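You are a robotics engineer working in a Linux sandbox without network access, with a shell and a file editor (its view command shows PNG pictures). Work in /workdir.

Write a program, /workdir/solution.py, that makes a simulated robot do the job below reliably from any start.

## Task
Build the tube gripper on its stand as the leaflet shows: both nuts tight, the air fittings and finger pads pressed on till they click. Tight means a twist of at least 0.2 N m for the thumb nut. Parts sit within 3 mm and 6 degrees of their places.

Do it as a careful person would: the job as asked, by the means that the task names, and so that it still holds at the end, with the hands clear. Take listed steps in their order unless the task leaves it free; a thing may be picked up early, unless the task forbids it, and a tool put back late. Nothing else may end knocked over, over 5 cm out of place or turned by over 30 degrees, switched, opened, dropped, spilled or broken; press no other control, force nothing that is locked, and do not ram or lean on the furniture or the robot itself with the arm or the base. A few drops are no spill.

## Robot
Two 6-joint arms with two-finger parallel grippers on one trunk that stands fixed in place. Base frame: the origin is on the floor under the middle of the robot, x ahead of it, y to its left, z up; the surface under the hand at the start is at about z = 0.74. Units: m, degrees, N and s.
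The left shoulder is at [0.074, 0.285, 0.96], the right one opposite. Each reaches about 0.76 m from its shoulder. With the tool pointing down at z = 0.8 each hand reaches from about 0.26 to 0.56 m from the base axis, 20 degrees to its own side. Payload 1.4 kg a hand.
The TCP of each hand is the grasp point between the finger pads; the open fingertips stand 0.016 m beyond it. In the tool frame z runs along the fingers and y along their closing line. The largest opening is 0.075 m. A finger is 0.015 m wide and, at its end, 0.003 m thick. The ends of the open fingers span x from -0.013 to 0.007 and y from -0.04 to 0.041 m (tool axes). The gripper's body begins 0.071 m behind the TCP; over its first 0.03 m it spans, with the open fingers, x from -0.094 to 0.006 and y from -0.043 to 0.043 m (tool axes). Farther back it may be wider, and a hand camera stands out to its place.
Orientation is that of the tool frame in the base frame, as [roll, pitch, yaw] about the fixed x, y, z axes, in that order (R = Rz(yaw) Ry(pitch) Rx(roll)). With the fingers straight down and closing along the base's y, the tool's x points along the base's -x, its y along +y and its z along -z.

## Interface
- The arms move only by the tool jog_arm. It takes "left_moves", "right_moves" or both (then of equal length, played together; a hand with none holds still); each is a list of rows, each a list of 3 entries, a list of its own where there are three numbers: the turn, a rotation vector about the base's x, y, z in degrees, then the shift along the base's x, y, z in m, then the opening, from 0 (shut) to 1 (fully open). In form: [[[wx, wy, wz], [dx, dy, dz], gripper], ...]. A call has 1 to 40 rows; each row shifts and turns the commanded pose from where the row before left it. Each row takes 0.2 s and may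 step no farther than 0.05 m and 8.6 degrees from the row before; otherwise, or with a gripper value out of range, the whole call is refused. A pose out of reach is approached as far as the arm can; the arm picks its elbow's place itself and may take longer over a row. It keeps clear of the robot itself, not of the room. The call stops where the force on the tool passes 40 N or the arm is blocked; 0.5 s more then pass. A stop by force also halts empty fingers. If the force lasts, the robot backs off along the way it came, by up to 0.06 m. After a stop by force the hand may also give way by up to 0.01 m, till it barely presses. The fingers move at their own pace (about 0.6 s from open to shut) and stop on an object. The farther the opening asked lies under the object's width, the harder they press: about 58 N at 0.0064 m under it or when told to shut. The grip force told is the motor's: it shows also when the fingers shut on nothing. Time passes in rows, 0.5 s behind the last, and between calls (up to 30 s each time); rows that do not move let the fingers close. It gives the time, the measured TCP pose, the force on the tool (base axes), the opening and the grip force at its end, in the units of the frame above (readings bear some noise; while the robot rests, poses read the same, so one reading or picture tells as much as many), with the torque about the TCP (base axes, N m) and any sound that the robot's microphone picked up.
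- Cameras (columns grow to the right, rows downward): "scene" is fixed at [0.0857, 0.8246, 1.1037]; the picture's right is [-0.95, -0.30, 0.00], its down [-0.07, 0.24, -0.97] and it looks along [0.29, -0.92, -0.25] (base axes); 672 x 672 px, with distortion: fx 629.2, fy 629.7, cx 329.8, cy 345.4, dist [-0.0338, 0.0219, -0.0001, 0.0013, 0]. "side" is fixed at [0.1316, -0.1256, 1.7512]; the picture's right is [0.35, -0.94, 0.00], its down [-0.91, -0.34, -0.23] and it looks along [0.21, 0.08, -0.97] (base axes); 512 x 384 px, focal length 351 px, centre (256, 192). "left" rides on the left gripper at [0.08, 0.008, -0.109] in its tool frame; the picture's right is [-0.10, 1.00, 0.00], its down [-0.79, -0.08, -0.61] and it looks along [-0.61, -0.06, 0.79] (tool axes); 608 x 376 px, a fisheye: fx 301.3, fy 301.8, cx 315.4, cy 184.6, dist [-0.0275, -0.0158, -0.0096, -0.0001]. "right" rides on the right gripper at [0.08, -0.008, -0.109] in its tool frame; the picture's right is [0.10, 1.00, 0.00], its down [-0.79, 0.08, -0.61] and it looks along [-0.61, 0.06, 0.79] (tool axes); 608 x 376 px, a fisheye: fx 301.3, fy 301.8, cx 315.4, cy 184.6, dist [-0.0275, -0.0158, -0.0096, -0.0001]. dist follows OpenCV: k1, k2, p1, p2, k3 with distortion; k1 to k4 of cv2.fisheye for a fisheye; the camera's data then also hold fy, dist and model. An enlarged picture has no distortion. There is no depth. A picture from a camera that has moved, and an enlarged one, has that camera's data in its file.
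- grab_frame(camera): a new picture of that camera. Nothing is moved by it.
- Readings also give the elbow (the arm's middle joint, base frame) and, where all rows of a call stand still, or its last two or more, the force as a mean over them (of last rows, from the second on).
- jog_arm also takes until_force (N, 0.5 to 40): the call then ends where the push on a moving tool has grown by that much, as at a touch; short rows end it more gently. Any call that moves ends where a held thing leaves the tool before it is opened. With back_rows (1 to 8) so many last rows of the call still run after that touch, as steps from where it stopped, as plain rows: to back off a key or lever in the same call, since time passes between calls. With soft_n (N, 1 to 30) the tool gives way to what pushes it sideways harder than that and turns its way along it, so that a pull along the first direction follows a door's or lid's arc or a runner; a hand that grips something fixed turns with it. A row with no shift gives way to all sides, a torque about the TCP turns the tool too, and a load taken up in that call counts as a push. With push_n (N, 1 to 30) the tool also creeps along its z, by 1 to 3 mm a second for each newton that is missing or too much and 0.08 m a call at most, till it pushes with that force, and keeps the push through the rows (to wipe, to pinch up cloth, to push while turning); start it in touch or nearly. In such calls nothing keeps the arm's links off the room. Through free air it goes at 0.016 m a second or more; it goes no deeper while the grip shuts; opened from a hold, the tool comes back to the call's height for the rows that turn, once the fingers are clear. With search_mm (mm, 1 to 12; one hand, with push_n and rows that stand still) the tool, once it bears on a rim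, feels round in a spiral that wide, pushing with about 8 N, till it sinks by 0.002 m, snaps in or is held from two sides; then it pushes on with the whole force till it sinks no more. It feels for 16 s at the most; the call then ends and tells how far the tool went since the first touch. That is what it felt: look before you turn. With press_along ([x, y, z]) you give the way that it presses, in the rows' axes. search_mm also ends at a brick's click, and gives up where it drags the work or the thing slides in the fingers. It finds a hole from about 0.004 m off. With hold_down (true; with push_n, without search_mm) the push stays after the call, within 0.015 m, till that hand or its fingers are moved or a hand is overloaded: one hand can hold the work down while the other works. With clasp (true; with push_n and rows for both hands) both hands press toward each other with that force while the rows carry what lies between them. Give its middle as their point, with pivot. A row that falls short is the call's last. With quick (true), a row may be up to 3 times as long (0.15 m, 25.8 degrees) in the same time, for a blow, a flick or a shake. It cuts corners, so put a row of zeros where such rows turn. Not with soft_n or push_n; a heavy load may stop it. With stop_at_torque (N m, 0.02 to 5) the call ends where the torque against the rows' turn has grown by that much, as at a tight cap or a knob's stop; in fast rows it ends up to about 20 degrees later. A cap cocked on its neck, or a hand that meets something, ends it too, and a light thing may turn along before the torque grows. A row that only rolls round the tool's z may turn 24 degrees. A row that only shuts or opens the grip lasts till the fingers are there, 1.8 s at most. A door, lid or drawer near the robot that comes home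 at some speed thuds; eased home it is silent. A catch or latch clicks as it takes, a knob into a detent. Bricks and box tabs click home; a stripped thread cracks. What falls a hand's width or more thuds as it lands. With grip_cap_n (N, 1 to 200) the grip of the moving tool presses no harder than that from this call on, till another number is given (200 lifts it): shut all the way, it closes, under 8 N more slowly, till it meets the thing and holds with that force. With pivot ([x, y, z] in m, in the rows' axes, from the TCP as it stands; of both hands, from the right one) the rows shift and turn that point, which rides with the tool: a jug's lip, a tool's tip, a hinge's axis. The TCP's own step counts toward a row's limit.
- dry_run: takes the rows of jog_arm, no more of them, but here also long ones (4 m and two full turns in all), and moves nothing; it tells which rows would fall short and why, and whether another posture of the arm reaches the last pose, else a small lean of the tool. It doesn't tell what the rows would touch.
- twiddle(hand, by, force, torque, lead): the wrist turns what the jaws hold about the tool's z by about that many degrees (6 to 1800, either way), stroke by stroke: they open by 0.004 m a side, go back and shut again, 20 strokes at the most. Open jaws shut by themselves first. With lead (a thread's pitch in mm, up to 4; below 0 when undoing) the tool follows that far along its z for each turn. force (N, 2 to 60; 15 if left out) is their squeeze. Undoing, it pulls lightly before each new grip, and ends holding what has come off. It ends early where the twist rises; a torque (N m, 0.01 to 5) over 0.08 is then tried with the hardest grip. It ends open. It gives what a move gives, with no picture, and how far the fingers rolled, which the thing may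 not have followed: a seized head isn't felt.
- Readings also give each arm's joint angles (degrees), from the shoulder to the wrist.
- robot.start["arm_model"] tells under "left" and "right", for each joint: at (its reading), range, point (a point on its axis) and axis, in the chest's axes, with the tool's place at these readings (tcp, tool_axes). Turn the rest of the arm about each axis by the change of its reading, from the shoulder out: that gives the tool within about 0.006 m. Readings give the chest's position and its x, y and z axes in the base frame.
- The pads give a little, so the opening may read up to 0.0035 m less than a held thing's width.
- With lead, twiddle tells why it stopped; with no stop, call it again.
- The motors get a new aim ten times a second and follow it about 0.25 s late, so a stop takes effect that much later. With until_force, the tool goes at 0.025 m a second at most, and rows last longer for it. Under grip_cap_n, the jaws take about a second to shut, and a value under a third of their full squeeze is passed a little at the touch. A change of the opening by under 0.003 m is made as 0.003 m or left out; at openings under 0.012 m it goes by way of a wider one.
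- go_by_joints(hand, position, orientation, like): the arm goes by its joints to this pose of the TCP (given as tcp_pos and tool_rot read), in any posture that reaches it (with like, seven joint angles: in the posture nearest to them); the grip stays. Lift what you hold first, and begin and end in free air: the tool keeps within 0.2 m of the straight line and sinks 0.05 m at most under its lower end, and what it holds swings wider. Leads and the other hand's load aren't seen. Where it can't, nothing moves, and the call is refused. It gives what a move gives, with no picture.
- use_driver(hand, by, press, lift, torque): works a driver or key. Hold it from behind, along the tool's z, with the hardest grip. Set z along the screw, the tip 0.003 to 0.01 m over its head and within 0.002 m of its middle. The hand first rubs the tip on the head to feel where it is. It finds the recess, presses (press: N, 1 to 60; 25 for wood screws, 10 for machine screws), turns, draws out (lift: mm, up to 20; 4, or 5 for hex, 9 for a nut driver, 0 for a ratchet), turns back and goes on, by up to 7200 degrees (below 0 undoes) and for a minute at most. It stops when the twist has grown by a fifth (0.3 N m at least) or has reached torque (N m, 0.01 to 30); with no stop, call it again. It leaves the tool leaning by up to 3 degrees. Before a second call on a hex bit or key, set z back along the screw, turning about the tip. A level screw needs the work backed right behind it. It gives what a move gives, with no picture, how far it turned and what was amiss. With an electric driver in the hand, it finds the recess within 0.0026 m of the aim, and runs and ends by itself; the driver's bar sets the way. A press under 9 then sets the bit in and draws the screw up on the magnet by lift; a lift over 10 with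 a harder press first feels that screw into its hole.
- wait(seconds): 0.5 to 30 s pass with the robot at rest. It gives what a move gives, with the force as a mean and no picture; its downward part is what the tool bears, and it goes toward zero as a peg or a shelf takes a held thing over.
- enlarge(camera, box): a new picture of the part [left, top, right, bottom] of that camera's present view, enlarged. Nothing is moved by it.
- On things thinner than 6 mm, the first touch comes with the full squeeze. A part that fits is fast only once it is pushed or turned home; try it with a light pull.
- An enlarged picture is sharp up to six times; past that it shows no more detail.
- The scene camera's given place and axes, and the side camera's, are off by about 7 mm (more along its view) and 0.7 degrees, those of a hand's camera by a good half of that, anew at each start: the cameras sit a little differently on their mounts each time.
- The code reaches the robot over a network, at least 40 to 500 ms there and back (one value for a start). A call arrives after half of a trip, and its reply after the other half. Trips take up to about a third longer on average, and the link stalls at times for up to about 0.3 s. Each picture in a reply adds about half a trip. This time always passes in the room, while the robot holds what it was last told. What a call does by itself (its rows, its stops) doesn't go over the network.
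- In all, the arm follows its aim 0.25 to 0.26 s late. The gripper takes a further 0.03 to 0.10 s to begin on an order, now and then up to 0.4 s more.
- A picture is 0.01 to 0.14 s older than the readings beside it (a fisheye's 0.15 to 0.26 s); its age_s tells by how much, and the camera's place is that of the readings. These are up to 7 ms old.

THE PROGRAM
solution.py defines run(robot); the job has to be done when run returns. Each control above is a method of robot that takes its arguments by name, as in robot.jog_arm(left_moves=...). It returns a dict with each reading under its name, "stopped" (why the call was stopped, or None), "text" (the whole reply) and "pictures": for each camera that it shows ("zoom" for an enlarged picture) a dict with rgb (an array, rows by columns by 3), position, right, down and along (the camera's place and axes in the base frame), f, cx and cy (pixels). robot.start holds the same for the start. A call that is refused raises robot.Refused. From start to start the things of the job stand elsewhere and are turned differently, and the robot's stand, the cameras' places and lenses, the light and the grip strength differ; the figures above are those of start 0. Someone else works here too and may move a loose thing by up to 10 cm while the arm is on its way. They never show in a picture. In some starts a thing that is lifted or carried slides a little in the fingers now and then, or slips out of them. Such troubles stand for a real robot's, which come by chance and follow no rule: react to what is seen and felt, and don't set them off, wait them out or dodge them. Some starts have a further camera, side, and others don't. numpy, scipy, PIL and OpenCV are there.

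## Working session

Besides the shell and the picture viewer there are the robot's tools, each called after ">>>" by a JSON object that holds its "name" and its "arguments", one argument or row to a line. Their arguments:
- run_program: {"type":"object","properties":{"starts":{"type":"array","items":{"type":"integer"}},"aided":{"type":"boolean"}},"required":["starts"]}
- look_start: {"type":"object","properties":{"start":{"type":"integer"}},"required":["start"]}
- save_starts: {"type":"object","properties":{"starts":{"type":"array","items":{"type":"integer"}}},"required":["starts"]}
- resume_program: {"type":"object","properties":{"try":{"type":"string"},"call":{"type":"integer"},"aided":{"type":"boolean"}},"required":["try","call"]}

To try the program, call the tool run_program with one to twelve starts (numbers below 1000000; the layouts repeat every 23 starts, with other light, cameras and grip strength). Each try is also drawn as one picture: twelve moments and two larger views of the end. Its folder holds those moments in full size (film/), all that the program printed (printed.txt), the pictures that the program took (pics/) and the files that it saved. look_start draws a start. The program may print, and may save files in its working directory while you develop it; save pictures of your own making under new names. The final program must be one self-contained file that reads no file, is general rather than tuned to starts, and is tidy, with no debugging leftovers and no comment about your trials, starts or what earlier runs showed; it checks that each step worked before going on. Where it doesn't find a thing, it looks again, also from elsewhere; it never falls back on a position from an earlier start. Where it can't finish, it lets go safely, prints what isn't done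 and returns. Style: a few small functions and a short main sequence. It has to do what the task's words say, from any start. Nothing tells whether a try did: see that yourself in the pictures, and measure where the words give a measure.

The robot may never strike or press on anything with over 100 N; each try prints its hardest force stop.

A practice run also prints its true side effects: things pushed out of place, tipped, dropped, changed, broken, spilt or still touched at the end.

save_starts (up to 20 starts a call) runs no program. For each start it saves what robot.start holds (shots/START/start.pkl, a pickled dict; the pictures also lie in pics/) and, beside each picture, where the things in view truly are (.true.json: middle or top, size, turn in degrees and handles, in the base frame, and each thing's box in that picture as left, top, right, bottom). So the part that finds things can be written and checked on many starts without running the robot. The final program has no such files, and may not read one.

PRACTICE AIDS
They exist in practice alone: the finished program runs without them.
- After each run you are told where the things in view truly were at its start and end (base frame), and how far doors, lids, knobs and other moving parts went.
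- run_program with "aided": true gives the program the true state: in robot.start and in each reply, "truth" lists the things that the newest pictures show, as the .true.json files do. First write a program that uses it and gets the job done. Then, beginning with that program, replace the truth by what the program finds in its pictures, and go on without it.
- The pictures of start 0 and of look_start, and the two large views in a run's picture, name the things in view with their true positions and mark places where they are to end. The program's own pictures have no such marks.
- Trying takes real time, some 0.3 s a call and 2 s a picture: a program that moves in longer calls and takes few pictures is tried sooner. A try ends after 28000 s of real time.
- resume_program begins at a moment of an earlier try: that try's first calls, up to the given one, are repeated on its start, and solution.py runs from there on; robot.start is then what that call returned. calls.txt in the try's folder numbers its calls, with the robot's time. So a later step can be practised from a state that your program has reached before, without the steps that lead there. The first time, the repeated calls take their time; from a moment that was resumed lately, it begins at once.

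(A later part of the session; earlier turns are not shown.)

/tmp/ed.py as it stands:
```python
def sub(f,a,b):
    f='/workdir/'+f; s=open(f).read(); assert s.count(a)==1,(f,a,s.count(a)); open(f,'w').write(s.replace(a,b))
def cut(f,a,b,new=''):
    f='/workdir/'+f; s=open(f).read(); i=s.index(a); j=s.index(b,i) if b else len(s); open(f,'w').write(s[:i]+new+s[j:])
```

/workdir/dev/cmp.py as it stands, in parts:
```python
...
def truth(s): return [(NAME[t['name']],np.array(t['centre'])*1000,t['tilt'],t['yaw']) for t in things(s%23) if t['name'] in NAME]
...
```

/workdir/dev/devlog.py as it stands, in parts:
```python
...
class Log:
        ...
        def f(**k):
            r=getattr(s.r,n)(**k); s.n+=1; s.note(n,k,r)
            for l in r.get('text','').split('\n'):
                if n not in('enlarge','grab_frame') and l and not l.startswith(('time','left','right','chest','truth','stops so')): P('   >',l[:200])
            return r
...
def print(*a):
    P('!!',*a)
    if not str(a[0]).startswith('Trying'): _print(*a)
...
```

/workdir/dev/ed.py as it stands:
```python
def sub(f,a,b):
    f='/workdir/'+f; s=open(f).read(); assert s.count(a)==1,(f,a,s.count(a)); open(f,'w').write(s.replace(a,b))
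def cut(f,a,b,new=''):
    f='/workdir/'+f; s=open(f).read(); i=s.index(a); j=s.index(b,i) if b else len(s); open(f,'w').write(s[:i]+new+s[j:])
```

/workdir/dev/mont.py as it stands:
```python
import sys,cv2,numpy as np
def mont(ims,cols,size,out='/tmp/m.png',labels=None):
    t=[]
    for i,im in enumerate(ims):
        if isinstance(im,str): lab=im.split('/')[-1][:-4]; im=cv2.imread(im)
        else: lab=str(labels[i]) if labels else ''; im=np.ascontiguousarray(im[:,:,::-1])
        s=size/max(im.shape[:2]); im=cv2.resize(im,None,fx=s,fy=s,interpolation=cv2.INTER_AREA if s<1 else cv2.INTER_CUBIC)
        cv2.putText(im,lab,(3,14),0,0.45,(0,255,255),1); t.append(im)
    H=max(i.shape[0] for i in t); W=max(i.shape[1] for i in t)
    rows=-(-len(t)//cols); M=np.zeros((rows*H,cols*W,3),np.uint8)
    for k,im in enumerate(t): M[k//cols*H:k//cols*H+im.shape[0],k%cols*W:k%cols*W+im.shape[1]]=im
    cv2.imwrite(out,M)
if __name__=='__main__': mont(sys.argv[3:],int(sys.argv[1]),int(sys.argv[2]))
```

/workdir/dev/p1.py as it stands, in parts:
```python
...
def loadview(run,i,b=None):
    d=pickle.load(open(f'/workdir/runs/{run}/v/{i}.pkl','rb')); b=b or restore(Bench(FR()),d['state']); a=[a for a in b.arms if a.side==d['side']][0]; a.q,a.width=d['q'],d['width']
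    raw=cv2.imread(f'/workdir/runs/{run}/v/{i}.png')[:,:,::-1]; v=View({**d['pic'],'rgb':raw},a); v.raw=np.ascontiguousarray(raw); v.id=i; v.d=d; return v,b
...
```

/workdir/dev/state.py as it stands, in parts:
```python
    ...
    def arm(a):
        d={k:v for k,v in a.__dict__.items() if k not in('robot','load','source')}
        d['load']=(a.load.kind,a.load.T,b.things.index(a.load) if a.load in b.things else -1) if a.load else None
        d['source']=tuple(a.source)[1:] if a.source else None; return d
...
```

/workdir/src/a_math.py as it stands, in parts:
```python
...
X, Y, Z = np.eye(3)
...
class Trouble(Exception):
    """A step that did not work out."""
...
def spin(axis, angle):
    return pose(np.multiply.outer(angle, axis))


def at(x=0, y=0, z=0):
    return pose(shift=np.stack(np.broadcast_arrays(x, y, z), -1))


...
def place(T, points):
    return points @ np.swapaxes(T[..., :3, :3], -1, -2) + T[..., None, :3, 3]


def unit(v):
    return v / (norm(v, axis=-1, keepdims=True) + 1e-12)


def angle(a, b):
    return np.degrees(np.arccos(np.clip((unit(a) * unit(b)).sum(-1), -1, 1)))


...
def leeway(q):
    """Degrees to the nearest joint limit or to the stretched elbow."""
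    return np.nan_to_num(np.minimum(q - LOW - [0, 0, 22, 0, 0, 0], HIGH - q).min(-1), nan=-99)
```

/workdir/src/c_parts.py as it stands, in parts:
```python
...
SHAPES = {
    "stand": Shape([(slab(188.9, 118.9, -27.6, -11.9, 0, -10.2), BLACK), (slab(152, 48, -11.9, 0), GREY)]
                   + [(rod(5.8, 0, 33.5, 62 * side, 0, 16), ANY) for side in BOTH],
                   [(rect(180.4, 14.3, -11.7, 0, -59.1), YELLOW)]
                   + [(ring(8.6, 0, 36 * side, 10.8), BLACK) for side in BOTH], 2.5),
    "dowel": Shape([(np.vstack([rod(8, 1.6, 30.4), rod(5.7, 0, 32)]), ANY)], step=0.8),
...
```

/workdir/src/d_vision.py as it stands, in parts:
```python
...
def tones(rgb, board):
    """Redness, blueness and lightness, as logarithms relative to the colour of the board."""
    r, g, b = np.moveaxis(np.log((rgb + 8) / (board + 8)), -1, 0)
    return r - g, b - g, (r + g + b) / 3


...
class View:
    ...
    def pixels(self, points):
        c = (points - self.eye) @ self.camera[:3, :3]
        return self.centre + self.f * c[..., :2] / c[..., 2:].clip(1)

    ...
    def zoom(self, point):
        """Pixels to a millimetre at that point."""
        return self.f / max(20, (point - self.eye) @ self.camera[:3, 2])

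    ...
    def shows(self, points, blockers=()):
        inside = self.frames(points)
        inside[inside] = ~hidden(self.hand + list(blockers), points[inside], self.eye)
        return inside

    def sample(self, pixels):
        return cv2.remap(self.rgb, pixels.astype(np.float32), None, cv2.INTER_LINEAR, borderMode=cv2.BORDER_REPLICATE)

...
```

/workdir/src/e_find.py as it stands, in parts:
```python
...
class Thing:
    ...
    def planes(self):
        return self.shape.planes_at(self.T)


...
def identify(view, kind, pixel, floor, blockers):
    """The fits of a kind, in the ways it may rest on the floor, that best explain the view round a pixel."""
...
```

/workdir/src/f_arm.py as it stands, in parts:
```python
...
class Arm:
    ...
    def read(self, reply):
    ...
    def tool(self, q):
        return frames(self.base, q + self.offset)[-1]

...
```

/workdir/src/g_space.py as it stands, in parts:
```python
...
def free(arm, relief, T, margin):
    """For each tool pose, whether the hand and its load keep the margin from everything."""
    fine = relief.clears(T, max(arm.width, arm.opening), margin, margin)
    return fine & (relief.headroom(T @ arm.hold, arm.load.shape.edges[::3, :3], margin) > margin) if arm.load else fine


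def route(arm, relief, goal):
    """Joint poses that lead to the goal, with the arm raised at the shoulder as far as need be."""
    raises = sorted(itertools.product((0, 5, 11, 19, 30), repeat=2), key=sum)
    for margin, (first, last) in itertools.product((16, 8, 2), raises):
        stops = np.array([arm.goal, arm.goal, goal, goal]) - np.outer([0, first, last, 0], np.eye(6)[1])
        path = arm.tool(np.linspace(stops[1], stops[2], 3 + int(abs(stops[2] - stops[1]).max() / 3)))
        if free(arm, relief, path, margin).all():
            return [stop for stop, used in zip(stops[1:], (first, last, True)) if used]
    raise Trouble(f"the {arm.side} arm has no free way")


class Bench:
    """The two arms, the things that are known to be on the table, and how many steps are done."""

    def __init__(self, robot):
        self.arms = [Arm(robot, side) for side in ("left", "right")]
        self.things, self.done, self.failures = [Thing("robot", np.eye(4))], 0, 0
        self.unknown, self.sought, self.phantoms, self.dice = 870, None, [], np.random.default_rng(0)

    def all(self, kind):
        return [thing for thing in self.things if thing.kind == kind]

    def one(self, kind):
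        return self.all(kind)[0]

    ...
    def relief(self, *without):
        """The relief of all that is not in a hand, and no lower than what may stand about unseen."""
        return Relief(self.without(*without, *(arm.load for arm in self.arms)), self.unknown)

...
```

```bash
cd /workdir && cut -c1-200 runs/033_start10/log.txt | sed -n '/surveyed/,$p' | head -90
```

```text
[166 284s c55] CHECK surveyed 166
[166 284s c55] stand [488.5 186.7 781.8] yaw -93.8 tilt 0.1 awk 0.1 [array([-0.8, -0.5, -0.2, -2.4,  1.2,  1.2]), array([-2. ,  0.1,  0.1,  1.2, -0.9,  0.7])]
[166 284s c55] CHECK step 0 dowel 166
[166 284s c55] - insert
[166 284s c56] plan dowel [323. 184. 766.] left w 8 open 24.0 24.0 tilt 0.0 0.0 q [-16.  26. 122.  35.  -1. -49.] [-14.  55.  66.  62.  -1.  48.] final
[166 284s c56] - pick
[169 290s c56]    obs dowel v 52 sup 0.80 col 1.00 turn [-0.2  0.1  0.8] shift [-0.5  1.4  0. ]
[176 297s c56]    hold dowel v 53 sup 0.80 col 1.00 turn [-0.2  0.4  0.2] shift [-0.1 -0.3  0.7]
[179 302s c56]    fit stand v 54 sup 0.84 col 0.88 turn [ 0.2 -0.5 -0. ] shift [0.1 0.3 1.8]
[181 304s c56]    hold dowel v 55 sup 0.80 col 1.00 turn [-0.1  0.1  0.2] shift [-0.3  0.   0.5]
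[184 306s c57]    fit stand v 56 sup 0.83 col 0.85 turn [0.1 0.2 0.1] shift [ 0.3  0.3 -0.5]
[191 314s c57]     push [-0. -0. -2.] left [ 0.5 -1.8  0.5] F [0.5, -0.8, 1.6] w 6.5
[192 315s c57]     push [-0. -0. -4.] left [ 0.1 -2.4  0.4] F [-3.2, 0.8, 2.7] w 6.5
[198 323s c57]    fit stand v 57 sup 0.81 col 0.83 turn [-0.3  0.5  0.2] shift [ 1.1  0.  -1.6]
[198 323s c57] sighted dowel [ 0.1 -0.3  0.1  0.2  0.1  0.6]
[198 323s c57] DONE dowel failures 0 39s
[198 323s c57] CHECK step 1 dowel 198
[198 323s c57] - insert
[198 323s c58] plan dowel [296. -21. 755.] left w 8 open 24.0 24.0 tilt 5.0 0.0 q [-55.  45.  93.  42.   3.  39.] [-34.  48.  89.  47.  -1.  -6.] ('stage', array([390.,  65., 754.]), np.float64(90.0))
[198 323s c58] - pick
[201 328s c58]    obs dowel v 58 sup 0.49 col 1.00 turn [-1.5 -1.7  0.1] shift [-0.8 -0.  -0.4]
[209 337s c58] !! Trying again: the fingers do not get down beside the dowel
[209 337s c58] - recover
[212 341s c59]    fit stand v 59 sup 0.80 col 0.78 turn [ 0.1 -0.3  0. ] shift [ 0.5 -0.8  1.4]
[215 346s c59]    fit stand v 60 sup 0.75 col 0.80 turn [-0.2 -0.  -0.5] shift [-1.6 -0.6  0.5]
[218 352s c59]    fit stand v 61 sup 0.88 col 0.75 turn [ 0.3 -0.   0.2] shift [ 0.6  0.5 -0.2]
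[218 352s c59] sighted dowel None
[218 352s c59] - survey ['dowel']
[225 366s c61] inspect dowel False v 63 [460.   28.4 762.5] moved 0.0 tilt 80.0 sup 0.39 col 1.00 doubt 0.08
[228 369s c61] inspect dowel False v 64 [463.1 -12.3 756.9] moved 0.0 tilt 92.0 sup 0.24 col 1.00 doubt 0.12
[232 380s c62] inspect dowel False v 65 [363.1 -64.4 747.8] moved 0.0 tilt 90.0 sup 0.03 col 1.00 doubt 0.09
[235 383s c62] inspect dowel False v 66 [291.5 -25.5 759.6] moved 0.0 tilt 84.0 sup 0.42 col 1.00 doubt 0.33
[239 394s c62] inspect dowel False v 67 [511.5 -17.6 759.6] moved 0.0 tilt 94.0 sup 0.05 col 1.00 doubt 0.10
[242 398s c63] inspect dowel False v 68 [460.3  53.9 750.2] moved 0.0 tilt 89.0 sup 0.37 col 1.00 doubt 0.10
[246 410s c63] inspect dowel False v 69 [269.7 -88.1 750.6] moved 0.0 tilt 92.0 sup 0.39 col 1.00 doubt 0.25
[249 413s c63] inspect dowel False v 70 [278.9  91.6 762.9] moved 0.0 tilt 9.0 sup 0.22 col 1.00 doubt 0.26
[252 417s c63] inspect dowel True v 71 [282.3 -48.5 749.1] moved 12.3 tilt 92.0 sup 0.67 col 1.00 doubt 0.41
[252 417s c63] - insert
[252 417s c64] !! Trying again: no grip gets the dowel to its place
[252 417s c64] - recover
[255 422s c64]    fit stand v 72 sup 0.81 col 0.86 turn [-0.1 -0.   0. ] shift [ 1.  -0.3 -0.7]
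[258 426s c65]    fit stand v 73 sup 0.75 col 0.89 turn [-0.1  0.  -0.3] shift [-1.  -0.4  0.8]
[261 432s c65]    fit stand v 74 sup 0.87 col 0.71 turn [ 0.3 -0.1  0.3] shift [ 0.1  0.7 -0.2]
[261 432s c65] sighted dowel None
[261 432s c65] - insert
[261 432s c66] !! Trying again: no grip gets the dowel to its place
[261 432s c66] - recover
[264 438s c66]    fit stand v 75 sup 0.81 col 0.85 turn [-0.1  0.1  0. ] shift [ 0.4 -1.5 -0.6]
[267 442s c66]    fit stand v 76 sup 0.73 col 0.87 turn [-0.2 -0.1 -0.2] shift [-0.8  0.9  0.9]
[270 448s c67]    fit stand v 77 sup 0.88 col 0.76 turn [0.3 0.  0.3] shift [ 0.4  0.5 -0.3]
[270 448s c67] sighted dowel None
[270 448s c67] - insert
[270 448s c68] !! Trying again: no grip gets the dowel to its place
[270 448s c68] - recover
[273 453s c68]    fit stand v 78 sup 0.80 col 0.81 turn [-0.2  0.  -0.1] shift [ 0.6 -1.3 -0.6]
[276 458s c68]    fit stand v 79 sup 0.75 col 0.85 turn [-0.2 -0.  -0.2] shift [-0.8  1.3  1. ]
[279 464s c68]    fit stand v 80 sup 0.87 col 0.70 turn [ 0.3 -0.   0.3] shift [ 0.1  0.2 -0.3]
[279 464s c68] sighted dowel None
[279 464s c68] - insert
[279 464s c69] !! Trying again: no grip gets the dowel to its place
[279 464s c69] - recover
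[282 469s c69]    fit stand v 81 sup 0.80 col 0.86 turn [-0.1  0.1 -0. ] shift [ 0.7 -1.6 -0.7]
[285 473s c70]    fit stand v 82 sup 0.73 col 0.83 turn [-0.2  0.  -0.2] shift [-0.9  1.3  0.9]
[288 479s c70]    fit stand v 83 sup 0.87 col 0.70 turn [ 0.3 -0.1  0.3] shift [ 0.2  0.2 -0.2]
[288 479s c70] sighted dowel None
[288 479s c70] - insert
[288 479s c71] !! Trying again: no grip gets the dowel to its place
[288 479s c71] - recover
[291 484s c71]    fit stand v 84 sup 0.81 col 0.88 turn [-0.1  0.1 -0. ] shift [ 0.6 -1.2 -0.6]
[294 489s c72]    fit stand v 85 sup 0.73 col 0.85 turn [-0.2  0.  -0.2] shift [-0.8  0.9  0.9]
[297 495s c72]    fit stand v 86 sup 0.88 col 0.79 turn [ 0.3 -0.1  0.3] shift [ 0.4  0.3 -0.3]
[297 495s c72] sighted dowel None
[297 495s c72] - insert
[297 495s c73] !! Trying again: no grip gets the dowel to its place
[297 495s c73] - recover
[300 501s c74]    fit stand v 87 sup 0.81 col 0.81 turn [-0.1  0.  -0.1] shift [ 0.4 -1.2 -0.7]
[303 505s c74]    fit stand v 88 sup 0.74 col 0.78 turn [-0.3  0.  -0.1] shift [-1.1  0.6  1. ]
[306 512s c74]    fit stand v 89 sup 0.88 col 0.78 turn [ 0.3 -0.1  0.3] shift [ 0.6  0.8 -0.3]
[306 512s c74] sighted dowel None
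[306 512s c74] - insert
[306 512s c76] !! Trying again: no grip gets the dowel to its place
[306 512s c76] - recover
[309 518s c76]    fit stand v 90 sup 0.81 col 0.78 turn [-0.1  0.1 -0.1] shift [ 0.5 -1.9 -0.5]
[312 522s c76]    fit stand v 91 sup 0.74 col 0.91 turn [-0.2 -0.  -0.2] shift [-1.   1.2  0.9]
[315 528s c76]    fit stand v 92 sup 0.88 col 0.69 turn [ 0.4 -0.1  0.2] shift [ 0.6  0.4 -0.5]
[315 528s c76] sighted dowel None
[315 528s c76] - insert
[315 528s c77] !! Trying again: no grip gets the dowel to its place
[315 528s c77] - recover
[318 533s c78]    fit stand v 93 sup 0.81 col 0.84 turn [-0.2  0.1 -0.1] shift [ 0.7 -1.3 -0.4]
```

```bash
cd /workdir && tail -n 22 runs/033_start8/log.txt | head -4 | cut -c1-200; grep -c . runs/033_start12/log.txt; grep inspect runs/033_start12/log.txt | cut -c1-150; cat > /tmp/a.py <<'EOF'
exec(open('/workdir/dev/cmp.py').read().split("if __name__=='__main__':\n  for")[0])
for run in ('033_start0','033_start8','033_start12'):
    n=len(glob.glob(f'/workdir/runs/{run}/v/*.pkl')); v,b=loadview(run,n); a=v.arm; rel=b.relief()
    print(run,n,v.d['point'],v.tool[:3,3],angle(v.tool[:3,2],-Z),a.goal,a.width,a.opening,b.unknown,[t.kind for t in b.things])
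    print([free(a,rel,a.tool(a.goal-np.eye(6)[1]*r)[None],m)[0] for m in (16,8,2) for r in (0,5,11,19,30)])
EOF
python /tmp/a.py
```

```text
                    ~^^^^^^^^^^
  File "solution.py", line 1698, in _
    p=t.middle(); ok=g(b,t); f=match(LAST[0],t,b.without(t),2,spread(2,1)); snap(LAST[0],[t],t.kind+('' if ok else '_NO'))
                     ~^^^^^
30
[103 165s c25] inspect body True v 32 [467.2 379.9 809.4] moved 0.8 tilt 0.0 sup 0.76 col 0.90 doubt 0.28
[112 182s c29] inspect spacer True v 35 [322.7 464.4 756.4] moved 1.2 tilt 0.0 sup 0.85 col 0.98 doubt 0.56
[116 193s c29] inspect red fitting True v 36 [294.8 -79.8 757.1] moved 4.9 tilt 92.0 sup 0.69 col 0.80 doubt 0.16
[119 197s c30] inspect blue fitting True v 37 [ 382.5 -124.9  757.5] moved 13.6 tilt 93.0 sup 0.65 col 0.79 doubt 0.31
[125 207s c32] inspect pad True v 39 [552.7 -93.2 757.9] moved 8.9 tilt 90.0 sup 0.70 col 0.99 doubt 0.22
  File "solution.py", line 1047, in inspect
033_start0 34 [230.73 154.99 755.62] [206.12 136.11 899.03] 7.646491110916708 [-42.65  -8.15 129.86  54.58  -7.92 -72.74] 0.0 0 740 ['robot', 'board', 'neighbours', 'stand', 'body']
[np.True_, np.True_, np.True_, np.True_, np.True_, np.True_, np.True_, np.True_, np.True_, np.True_, np.True_, np.True_, np.True_, np.True_, np.True_]
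033_start8 34 [278.35 329.28 756.24] [272.65 259.92 883.28] 23.802971746825396 [-21.8   -8.74 132.89  51.73 -24.98 -95.19] 0.0 0 740 ['robot', 'board', 'neighbours', 'stand', 'body']
[np.True_, np.True_, np.True_, np.True_, np.True_, np.True_, np.True_, np.True_, np.True_, np.True_, np.True_, np.True_, np.True_, np.True_, np.True_]
033_start12 41 [233.21 191.08 750.09] [231.51 174.18 853.67] 7.7957175523824045 [-30.49  -5.09 138.84  44.62  -8.39 -63.04] 0.0 0 740 ['robot', 'board', 'neighbours', 'stand', 'body', 'spacer', 'red fitting', 'blue fitting', 'pad']
[np.True_, np.True_, np.True_, np.True_, np.True_, np.True_, np.True_, np.True_, np.True_, np.True_, np.True_, np.True_, np.True_, np.True_, np.True_]
```

```bash
cd /workdir && python - <<'EOF'
exec(open('/workdir/dev/ed.py').read())
cut('src/g_space.py','def route(','\n\nclass Bench','''def route(arm, relief, goal):
    """Joint poses that lead to the goal, with the arm raised at the shoulder or the elbow as far as need be."""
    def clear(start, end, margin):
        return free(arm, relief, arm.tool(np.linspace(start, end, 3 + int(abs(end - start).max() / 3))), margin) * 1

    lifts = np.array([[0, 5, 11, 0, 19, 30, 0], [0, 0, 0, 14, 0, 0, 32]]).T @ -np.eye(6)[1:3]
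    ways = [[lift for lift in lifts if not lift.any() or leeway(q + lift) > 0 and np.diff(clear(q, q + lift, 0)).min() >= 0]
            for q in (arm.goal, goal)]
    for margin, (first, last) in itertools.product((16, 8, 2), sorted(itertools.product(*ways), key=norm)):
        if clear(arm.goal + first, goal + last, margin).all():
            return [q + lift for q, lift in ((arm.goal, first), (goal, last)) if lift.any()] + [goal]
    raise Trouble(f"the {arm.side} arm has no free way")
''')
EOF
grep -n "inspect" runs/033_start10/log.txt | head -22 | cut -c1-150; rm -f /tmp/m.png; python dev/mont.py 4 400 runs/033_start10/v/{24,25,26,27,28,29,30,31}.png
```

```text
4:[103 151s c26] inspect body True v 32 [534.2 413.4 810.4] moved 1.1 tilt 1.0 sup 0.76 col 0.88 doubt 0.32
5:[112 167s c29] inspect spacer True v 35 [376.1 366.5 762.7] moved 1.8 tilt 9.0 sup 0.87 col 0.93 doubt 0.56
6:[116 179s c30] inspect red fitting False v 36 [600.5 -79.3 745.7] moved 0.0 tilt 89.0 sup 0.22 col 0.06 doubt 0.21
7:[119 182s c30] inspect red fitting False v 37 [627.6 -74.3 745.1] moved 0.0 tilt 92.0 sup 0.04 col 0.00 doubt 0.16
8:[122 186s c31] inspect blue fitting True v 38 [451.1  -2.6 756.9] moved 7.2 tilt 91.0 sup 0.73 col 0.79 doubt 0.17
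9:[132 206s c37] inspect pad True v 41 [645.1 152.4 749.9] moved 7.5 tilt 180.0 sup 0.75 col 0.98 doubt 0.14
10:[138 219s c40] inspect pad True v 43 [358.2 135.6 758. ] moved 5.8 tilt 90.0 sup 0.72 col 0.97 doubt 0.14
11:[142 233s c45] inspect nut True v 44 [356.3 -71.6 758. ] moved 7.5 tilt 1.0 sup 0.73 col 0.97 doubt 0.13
12:[146 243s c46] inspect nut True v 45 [587.1 123.2 757.9] moved 2.3 tilt 1.0 sup 0.66 col 0.96 doubt 0.19
13:[149 249s c48] inspect sensor True v 46 [481.   50.  774.9] moved 3.5 tilt 2.0 sup 0.85 col 0.80 doubt 0.08
14:[152 252s c49] inspect sensor True v 47 [477.4   3.8 776.6] moved 5.5 tilt 2.0 sup 0.80 col 0.81 doubt 0.10
15:[155 259s c52] inspect finger True v 48 [515.9 406.5 767.6] moved 14.6 tilt 3.0 sup 0.70 col 0.97 doubt 0.12
16:[159 269s c52] inspect finger True v 49 [316.4  26.8 767. ] moved 4.4 tilt 0.0 sup 0.82 col 1.00 doubt 0.15
17:[163 280s c55] inspect dowel True v 50 [322.8 183.9 765.9] moved 8.0 tilt 0.0 sup 0.81 col 1.00 doubt 0.11
18:[166 284s c55] inspect dowel True v 51 [296.3 -20.8 755. ] moved 2.8 tilt 95.0 sup 0.47 col 1.00 doubt 0.24
48:[225 366s c61] inspect dowel False v 63 [460.   28.4 762.5] moved 0.0 tilt 80.0 sup 0.39 col 1.00 doubt 0.08
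49:[228 369s c61] inspect dowel False v 64 [463.1 -12.3 756.9] moved 0.0 tilt 92.0 sup 0.24 col 1.00 doubt 0.12
50:[232 380s c62] inspect dowel False v 65 [363.1 -64.4 747.8] moved 0.0 tilt 90.0 sup 0.03 col 1.00 doubt 0.09
51:[235 383s c62] inspect dowel False v 66 [291.5 -25.5 759.6] moved 0.0 tilt 84.0 sup 0.42 col 1.00 doubt 0.33
52:[239 394s c62] inspect dowel False v 67 [511.5 -17.6 759.6] moved 0.0 tilt 94.0 sup 0.05 col 1.00 doubt 0.10
53:[242 398s c63] inspect dowel False v 68 [460.3  53.9 750.2] moved 0.0 tilt 89.0 sup 0.37 col 1.00 doubt 0.10
54:[246 410s c63] inspect dowel False v 69 [269.7 -88.1 750.6] moved 0.0 tilt 92.0 sup 0.39 col 1.00 doubt 0.25
```

View /tmp/m.png

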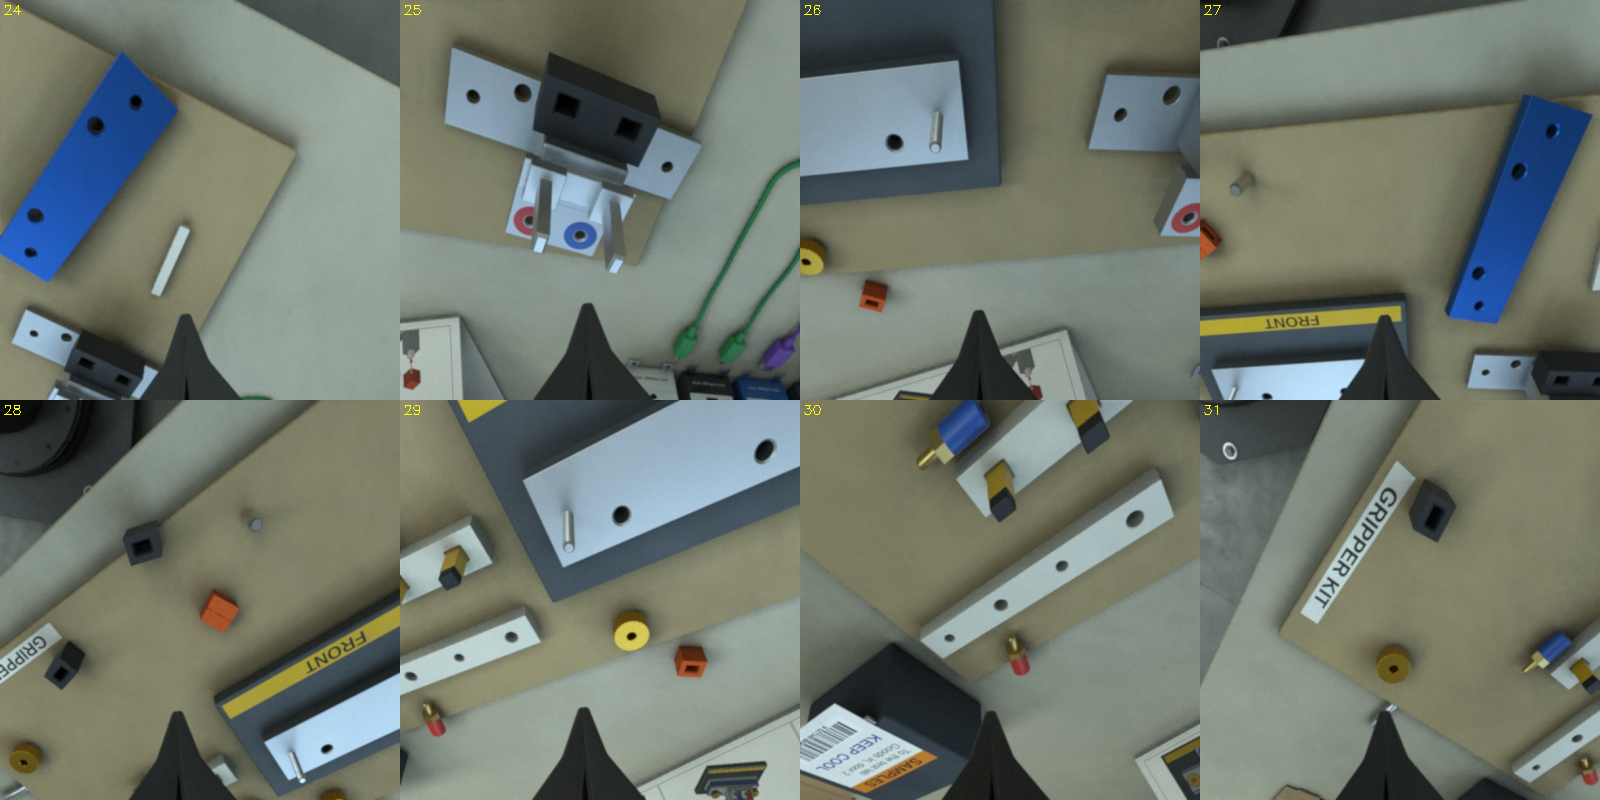

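```bash
cd /workdir && cat > /tmp/a.py <<'EOF'
exec(open('/workdir/dev/cmp.py').read().split("if __name__=='__main__':\n  for")[0])
from mont import mont
ims=[];labs=[]
for run in ('028_start17','028_start18','033_start10'):
    s=int(run.split('start')[1]); tr=truth(s); st=[t for t in tr if t[0]=='stand'][0]
    n=len(glob.glob(f'/workdir/runs/{run}/v/*.pkl')); v,b=loadview(run,n); S=b.one('stand').T
    M=inv(at(*st[1][:2],781)@spin(Z,st[3])@at(0,10.2,0)@inv(S))
    for k,c,tilt,yaw in tr:
        if k=='dowel' and tilt>20:
            p=place(M,c[None]); cnt=0
            for i in range(15,n+1):
                v,_=loadview(run,i)
                if v.shows(p)[0] and cnt<3:
                    cnt+=1; u=v.pixels(p)[0]; r=int(35*v.zoom(p[0])); ims.append(cv2.getRectSubPix(v.raw,(2*r,2*r),tuple(map(float,u)))); labs.append(f'{s} {i} z{v.zoom(p[0]):.1f}')
for run,ids in (('028_start17',None),('028_start18',None),('028_start4',None),('033_start10',None)):
    for m in re.finditer(r'inspect dowel True v (\d+) .*sup ([\d.]+)',open(f'/workdir/runs/{run}/log.txt').read()):
        ims.append(cv2.imread(glob.glob(f'/workdir/runs/{run}/s/{int(m[1]):03d}_dowel*')[0])[:,:,::-1]); labs.append(run[-2:]+' '+m[2])
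mont(ims,6,250,labels=labs)
EOF
rm -f /tmp/m.png; python /tmp/a.py
```

```text
(no output)
```

View /tmp/m.png

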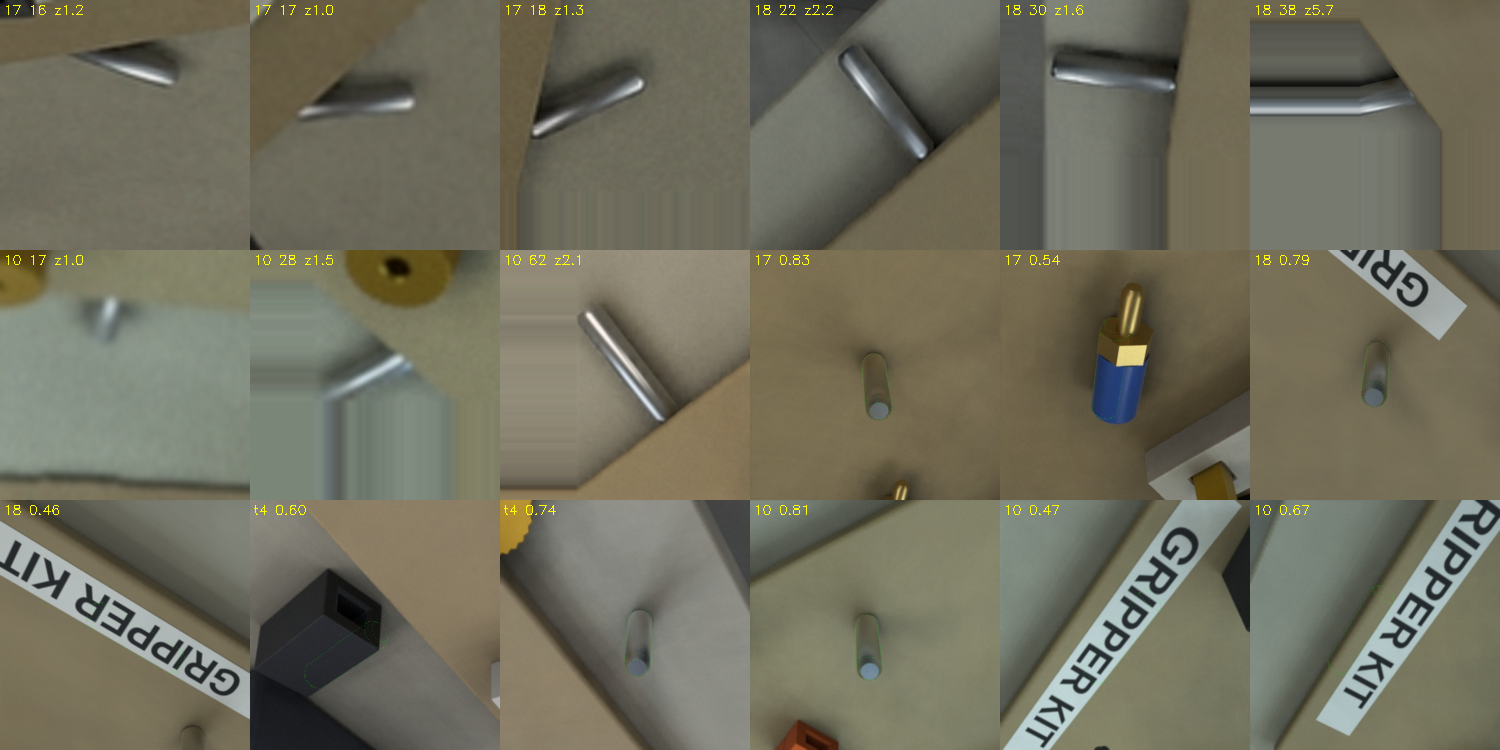

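```bash
cd /workdir && cat > /tmp/a.py <<'EOF'
exec(open('/workdir/dev/cmp.py').read().split("if __name__=='__main__':\n  for")[0])
def stats(v,T):
    c=place(T,SHAPES['dowel'].corners); hull=cv2.convexHull(np.int32(v.pixels(c))); m=np.zeros(v.rgb.shape[:2],np.uint8); cv2.fillConvexPoly(m,hull,1)
    z=v.zoom(c[0]); o=cv2.dilate(m,np.ones((int(16*z),)*2))-cv2.dilate(m,np.ones((int(6*z),)*2))
    r,b,l=tones(v.rgb,v.arm.board_colour); top=(m>0)&(l+3*b>=np.percentile((l+3*b)[m>0],88))
    return 'in r%.2f b%.2f l%.2f out b%.2f/%.2f l%.2f'%(np.median(r[top]),np.median(b[top]),np.median(l[top]),*np.percentile(b[o>0],[20,80]),np.median(l[o>0]))
for run,ids in (('028_start17',[17,18]),('028_start18',[22,30]),('033_start10',[62]),('028_start3',[]),('028_start4',[]),('028_start14',[])):
    s=int(run.split('start')[1]); tr=truth(s); st=[t for t in tr if t[0]=='stand'][0]
    n=len(glob.glob(f'/workdir/runs/{run}/v/*.pkl')); v,b=loadview(run,n); S=b.one('stand').T
    M=inv(at(*st[1][:2],781)@spin(Z,st[3])@at(0,10.2,0)@inv(S))
    for k,c,tilt,yaw in tr:
        if k=='dowel' and tilt>20:
            for i in ids:
                v,_=loadview(run,i,b); f=identify(v,'dowel',v.pixels(place(M,c[None]))[0],740,b.one('board').planes())
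                print(s,i,'TRUE lying sup %.2f'%f[0].support,stats(v,f[0].T) if f else None)
    for m in list(re.finditer(r'inspect dowel (\w+) v (\d+) \[([^\]]+)\].*sup ([\d.]+)',open(f'/workdir/runs/{run}/log.txt').read()))[:7]:
        v,b=loadview(run,int(m[2])); p=np.array(m[3].split(),float); f=identify(v,'dowel',v.pixels(p[None])[0],750 if p[2]>752 else 740,())
        ok=min(norm(place(M,c[None])[0]-p) for k,c,_,_ in tr if k=='dowel')<14
        if f: print(s,m[2],'true' if ok else 'false','sup %.2f'%f[0].support,stats(v,f[0].T))
EOF
python /tmp/a.py
```

```text
17 17 TRUE lying sup 0.56 in r-0.09 b0.25 l0.03 out b0.01/0.14 l0.10
17 18 TRUE lying sup 0.54 in r-0.09 b0.25 l-0.06 out b0.00/0.13 l0.05
17 44 true sup 0.83 in r-0.14 b0.28 l0.16 out b-0.01/0.01 l0.10
17 45 false sup 0.39 in r-0.58 b0.85 l-0.29 out b-0.02/0.02 l-0.23
18 22 TRUE lying sup 0.57 in r-0.12 b0.26 l0.50 out b0.09/0.16 l0.04
18 30 TRUE lying sup 0.49 in r-0.14 b0.27 l0.13 out b0.03/0.16 l0.07
18 45 true sup 0.79 in r-0.15 b0.29 l-0.00 out b0.00/0.01 l-0.01
18 46 false sup 0.26 in r-0.07 b0.12 l-0.21 out b-0.02/0.13 l-0.13
18 47 false sup 0.46 in r-0.11 b0.22 l0.63 out b-0.00/0.12 l0.10
18 48 false sup 0.49 in r-0.11 b0.23 l0.58 out b0.00/0.22 l0.06
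10 62 TRUE lying sup 0.71 in r-0.08 b0.19 l-0.01 out b0.05/0.14 l0.08
10 50 true sup 0.81 in r-0.18 b0.32 l0.15 out b-0.00/0.02 l0.03
10 51 false sup 0.60 in r-0.00 b-0.01 l0.04 out b0.08/0.21 l-0.10
10 63 false sup 0.57 in r-0.05 b0.13 l0.04 out b-0.04/0.21 l-0.16
10 64 false sup 0.40 in r-0.08 b0.20 l-0.16 out b-0.12/0.20 l-0.12
10 65 false sup 0.38 in r-0.02 b0.01 l-0.18 out b-0.66/0.00 l-0.14
10 66 false sup 0.62 in r-0.00 b-0.01 l-0.01 out b0.08/0.21 l-0.16
10 67 false sup 0.38 in r0.03 b-0.03 l-0.19 out b-0.02/0.12 l-0.02
3 74 false sup 0.20 in r-0.09 b0.16 l-0.42 out b0.00/0.16 l-0.26
3 75 true sup 0.72 in r-0.13 b0.26 l0.35 out b-0.01/0.13 l0.06
3 76 true sup 0.83 in r-0.14 b0.28 l-0.16 out b-0.02/-0.00 l0.05
4 56 false sup 0.36 in r-0.07 b0.14 l-0.08 out b0.01/0.23 l-0.06
4 57 true sup 0.65 in r-0.16 b0.30 l-0.06 out b0.13/0.16 l0.08
14 44 true sup 0.80 in r-0.15 b0.29 l0.46 out b-0.01/0.02 l0.03
14 45 false sup 0.38 in r0.03 b-0.02 l-0.44 out b-0.01/0.20 l-0.18
14 46 false sup 0.44 in r-0.10 b0.22 l0.50 out b-0.01/0.10 l0.01
14 47 false sup 0.36 in r-0.52 b0.83 l-0.34 out b0.02/0.16 l-0.22
14 48 false sup 0.52 in r-0.10 b0.22 l0.49 out b-0.01/0.21 l0.01
14 49 false sup 0.46 in r-0.10 b0.22 l0.54 out b-0.00/0.22 l0.07
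14 50 true sup 0.84 in r-0.09 b0.23 l0.70 out b-0.00/0.02 l-0.04
```

```bash
cd /workdir && python - <<'EOF'
s=open('/tmp/a.py').read()
a=s.index('def stats'); b=s.index('for run,ids')
s=s[:a]+'''def stats(v,T):
    mid=place(T,Z[None]*16)[0]; across=unit(np.cross(T[:3,2],v.eye-mid))
    grid=mid+np.arange(-26,27)[:,None,None]*T[:3,2]+np.linspace(-3.5,3.5,12)[:,None]*across
    rgb=v.sample(v.pixels(grid)); r,b,l=tones(rgb,v.arm.board_colour); t=np.stack([l,2*b],-1)
    dev=abs(t-t[16:37].mean(0)).sum(2).mean(1); steel=np.percentile(b[10:43],88)
    return 'tilt %.0f inside %.2f ends %.2f %.2f ratio %.1f steel %.2f'%(angle(T[:3,2],Z),dev[16:37].mean(),dev[:7].mean(),dev[-7:].mean(),min(dev[:7].mean(),dev[-7:].mean())/(dev[16:37].mean()+.02),steel)
'''+s[b:]
open('/tmp/a.py','w').write(s)
EOF
python /tmp/a.py | sort -k3,3 | cut -c1-100
```

```text
10 62 TRUE lying sup 0.71 tilt 87 inside 0.06 ends 0.51 0.57 ratio 6.7 steel 0.15
17 17 TRUE lying sup 0.56 tilt 88 inside 0.14 ends 0.63 0.55 ratio 3.5 steel 0.21
17 18 TRUE lying sup 0.54 tilt 88 inside 0.12 ends 0.71 0.60 ratio 4.2 steel 0.23
18 22 TRUE lying sup 0.57 tilt 88 inside 0.23 ends 0.35 0.68 ratio 1.4 steel 0.27
18 30 TRUE lying sup 0.49 tilt 1 inside 0.03 ends 0.66 0.11 ratio 2.4 steel 0.18
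10 51 false sup 0.60 tilt 88 inside 0.03 ends 0.05 0.06 ratio 1.0 steel -0.01
10 63 false sup 0.57 tilt 86 inside 0.02 ends 0.36 0.02 ratio 0.6 steel 0.13
10 64 false sup 0.40 tilt 88 inside 0.09 ends 0.70 0.40 ratio 3.5 steel 0.19
10 65 false sup 0.38 tilt 88 inside 0.98 ends 1.63 1.90 ratio 1.6 steel 0.03
10 66 false sup 0.62 tilt 88 inside 0.02 ends 0.04 0.07 ratio 1.1 steel -0.01
10 67 false sup 0.38 tilt 91 inside 0.02 ends 0.02 0.04 ratio 0.5 steel -0.03
14 45 false sup 0.38 tilt 88 inside 0.03 ends 0.20 0.06 ratio 1.3 steel -0.02
14 46 false sup 0.44 tilt 85 inside 0.30 ends 0.77 0.42 ratio 1.3 steel 0.26
14 47 false sup 0.36 tilt 92 inside 0.15 ends 1.96 1.56 ratio 9.4 steel 0.79
14 48 false sup 0.52 tilt 85 inside 0.41 ends 0.49 0.43 ratio 1.0 steel 0.27
14 49 false sup 0.46 tilt 91 inside 0.37 ends 0.53 0.37 ratio 0.9 steel 0.28
17 45 false sup 0.39 tilt 94 inside 1.23 ends 1.04 1.28 ratio 0.8 steel 0.85
18 46 false sup 0.26 tilt 95 inside 0.02 ends 0.03 0.02 ratio 0.5 steel 0.13
18 47 false sup 0.46 tilt 88 inside 0.29 ends 0.79 0.36 ratio 1.2 steel 0.25
18 48 false sup 0.49 tilt 88 inside 0.42 ends 0.42 0.43 ratio 1.0 steel 0.28
3 74 false sup 0.20 tilt 91 inside 0.03 ends 0.10 0.29 ratio 1.9 steel 0.16
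4 56 false sup 0.36 tilt 87 inside 0.42 ends 1.50 1.58 ratio 3.4 steel 0.26
10 50 true sup 0.81 tilt 0 inside 0.13 ends 0.23 0.43 ratio 1.5 steel 0.19
14 44 true sup 0.80 tilt 0 inside 0.08 ends 0.23 0.37 ratio 2.3 steel 0.17
14 50 true sup 0.84 tilt 0 inside 0.07 ends 0.25 0.17 ratio 2.0 steel 0.13
17 44 true sup 0.83 tilt 1 inside 0.07 ends 0.18 0.38 ratio 1.9 steel 0.16
18 45 true sup 0.79 tilt 0 inside 0.16 ends 0.32 0.41 ratio 1.8 steel 0.23
3 75 true sup 0.72 tilt 0 inside 0.22 ends 0.98 0.60 ratio 2.5 steel 0.20
3 76 true sup 0.83 tilt 0 inside 0.12 ends 0.18 0.38 ratio 1.3 steel 0.21
4 57 true sup 0.65 tilt 3 inside 0.13 ends 0.15 0.17 ratio 1.0 steel 0.24
```

```bash
cd /workdir && cat > /tmp/a.py <<'EOF'
exec(open('/workdir/dev/cmp.py').read().split("if __name__=='__main__':\n  for")[0])
from mont import mont
ims=[];labs=[]
for run in ('028_start3','028_start4','028_start14','028_start17','028_start18','033_start10','033_start12'):
    s=int(run.split('start')[1]); tr=truth(s)
    for m in re.finditer(r'inspect pad True v (\d+) \[([^\]]+)\]',open(f'/workdir/runs/{run}/log.txt').read()):
        v,b=loadview(run,int(m[1])); p=np.array(m[2].split(),float); t=min((t for t in tr if t[0]=='pad'),key=lambda t:norm(t[1]-p))
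        fs=identify(v,'pad',v.pixels(p[None])[0],750 if p[2]>754 else 740,()); seen={}
        for f in fs:
            key=(int(round(angle(f.T[:3,2],Z)/90)*90),'xyz'[abs(f.T[2,:3]).argmax()])
            if key not in seen: seen[key]='%d/%.2f'%(f.merit,f.support)
        print(s,m[1],'true',t[2],seen); u=v.pixels(p[None])[0]; r=int(22*v.zoom(p)); ims.append(cv2.getRectSubPix(v.raw,(2*r,2*r),tuple(map(float,u)))); labs.append(f'{s} {t[2]}')
mont(ims,7,200,labels=labs)
EOF
rm -f /tmp/m.png; python /tmp/a.py
```

```text
3 64 true 90 {(90, 'x'): '157/0.74', (90, 'y'): '84/0.50', (0, 'z'): '46/0.40', (180, 'z'): '42/0.36'}
3 67 true 90 {(90, 'x'): '139/0.73', (90, 'y'): '29/0.36', (0, 'z'): '0/0.26', (180, 'z'): '-2/0.25'}
4 44 true 90 {(90, 'x'): '190/0.83', (90, 'y'): '162/0.81', (180, 'z'): '96/0.54', (0, 'z'): '87/0.60'}
4 47 true 0 {(0, 'z'): '132/0.74', (180, 'z'): '80/0.48', (90, 'y'): '71/0.47', (90, 'x'): '6/0.24'}
14 34 true 90 {(90, 'x'): '178/0.82', (90, 'y'): '56/0.50', (180, 'z'): '40/0.41', (0, 'z'): '34/0.39'}
14 37 true 90 {(90, 'x'): '148/0.76', (90, 'y'): '33/0.39', (0, 'z'): '16/0.31', (180, 'z'): '8/0.25'}
17 34 true 90 {(90, 'x'): '166/0.76', (90, 'y'): '72/0.49', (0, 'z'): '37/0.41', (180, 'z'): '19/0.32'}
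17 37 true 90 {(90, 'x'): '192/0.87', (90, 'y'): '87/0.60', (0, 'z'): '37/0.39', (180, 'z'): '31/0.36'}
18 35 true 90 {(90, 'x'): '188/0.87', (0, 'z'): '60/0.54', (90, 'y'): '46/0.42', (180, 'z'): '12/0.35'}
18 38 true 90 {(90, 'x'): '184/0.84', (0, 'z'): '46/0.45', (90, 'y'): '20/0.34', (180, 'z'): '1/0.27'}
10 41 true 180 {(180, 'z'): '161/0.75', (0, 'z'): '84/0.54', (90, 'y'): '79/0.53', (90, 'x'): '33/0.37'}
10 43 true 90 {(90, 'x'): '132/0.71', (90, 'y'): '62/0.46', (180, 'z'): '31/0.32', (0, 'z'): '21/0.31'}
12 39 true 90 {(90, 'x'): '161/0.75', (90, 'y'): '103/0.63', (180, 'z'): '86/0.54', (0, 'z'): '31/0.36'}
```

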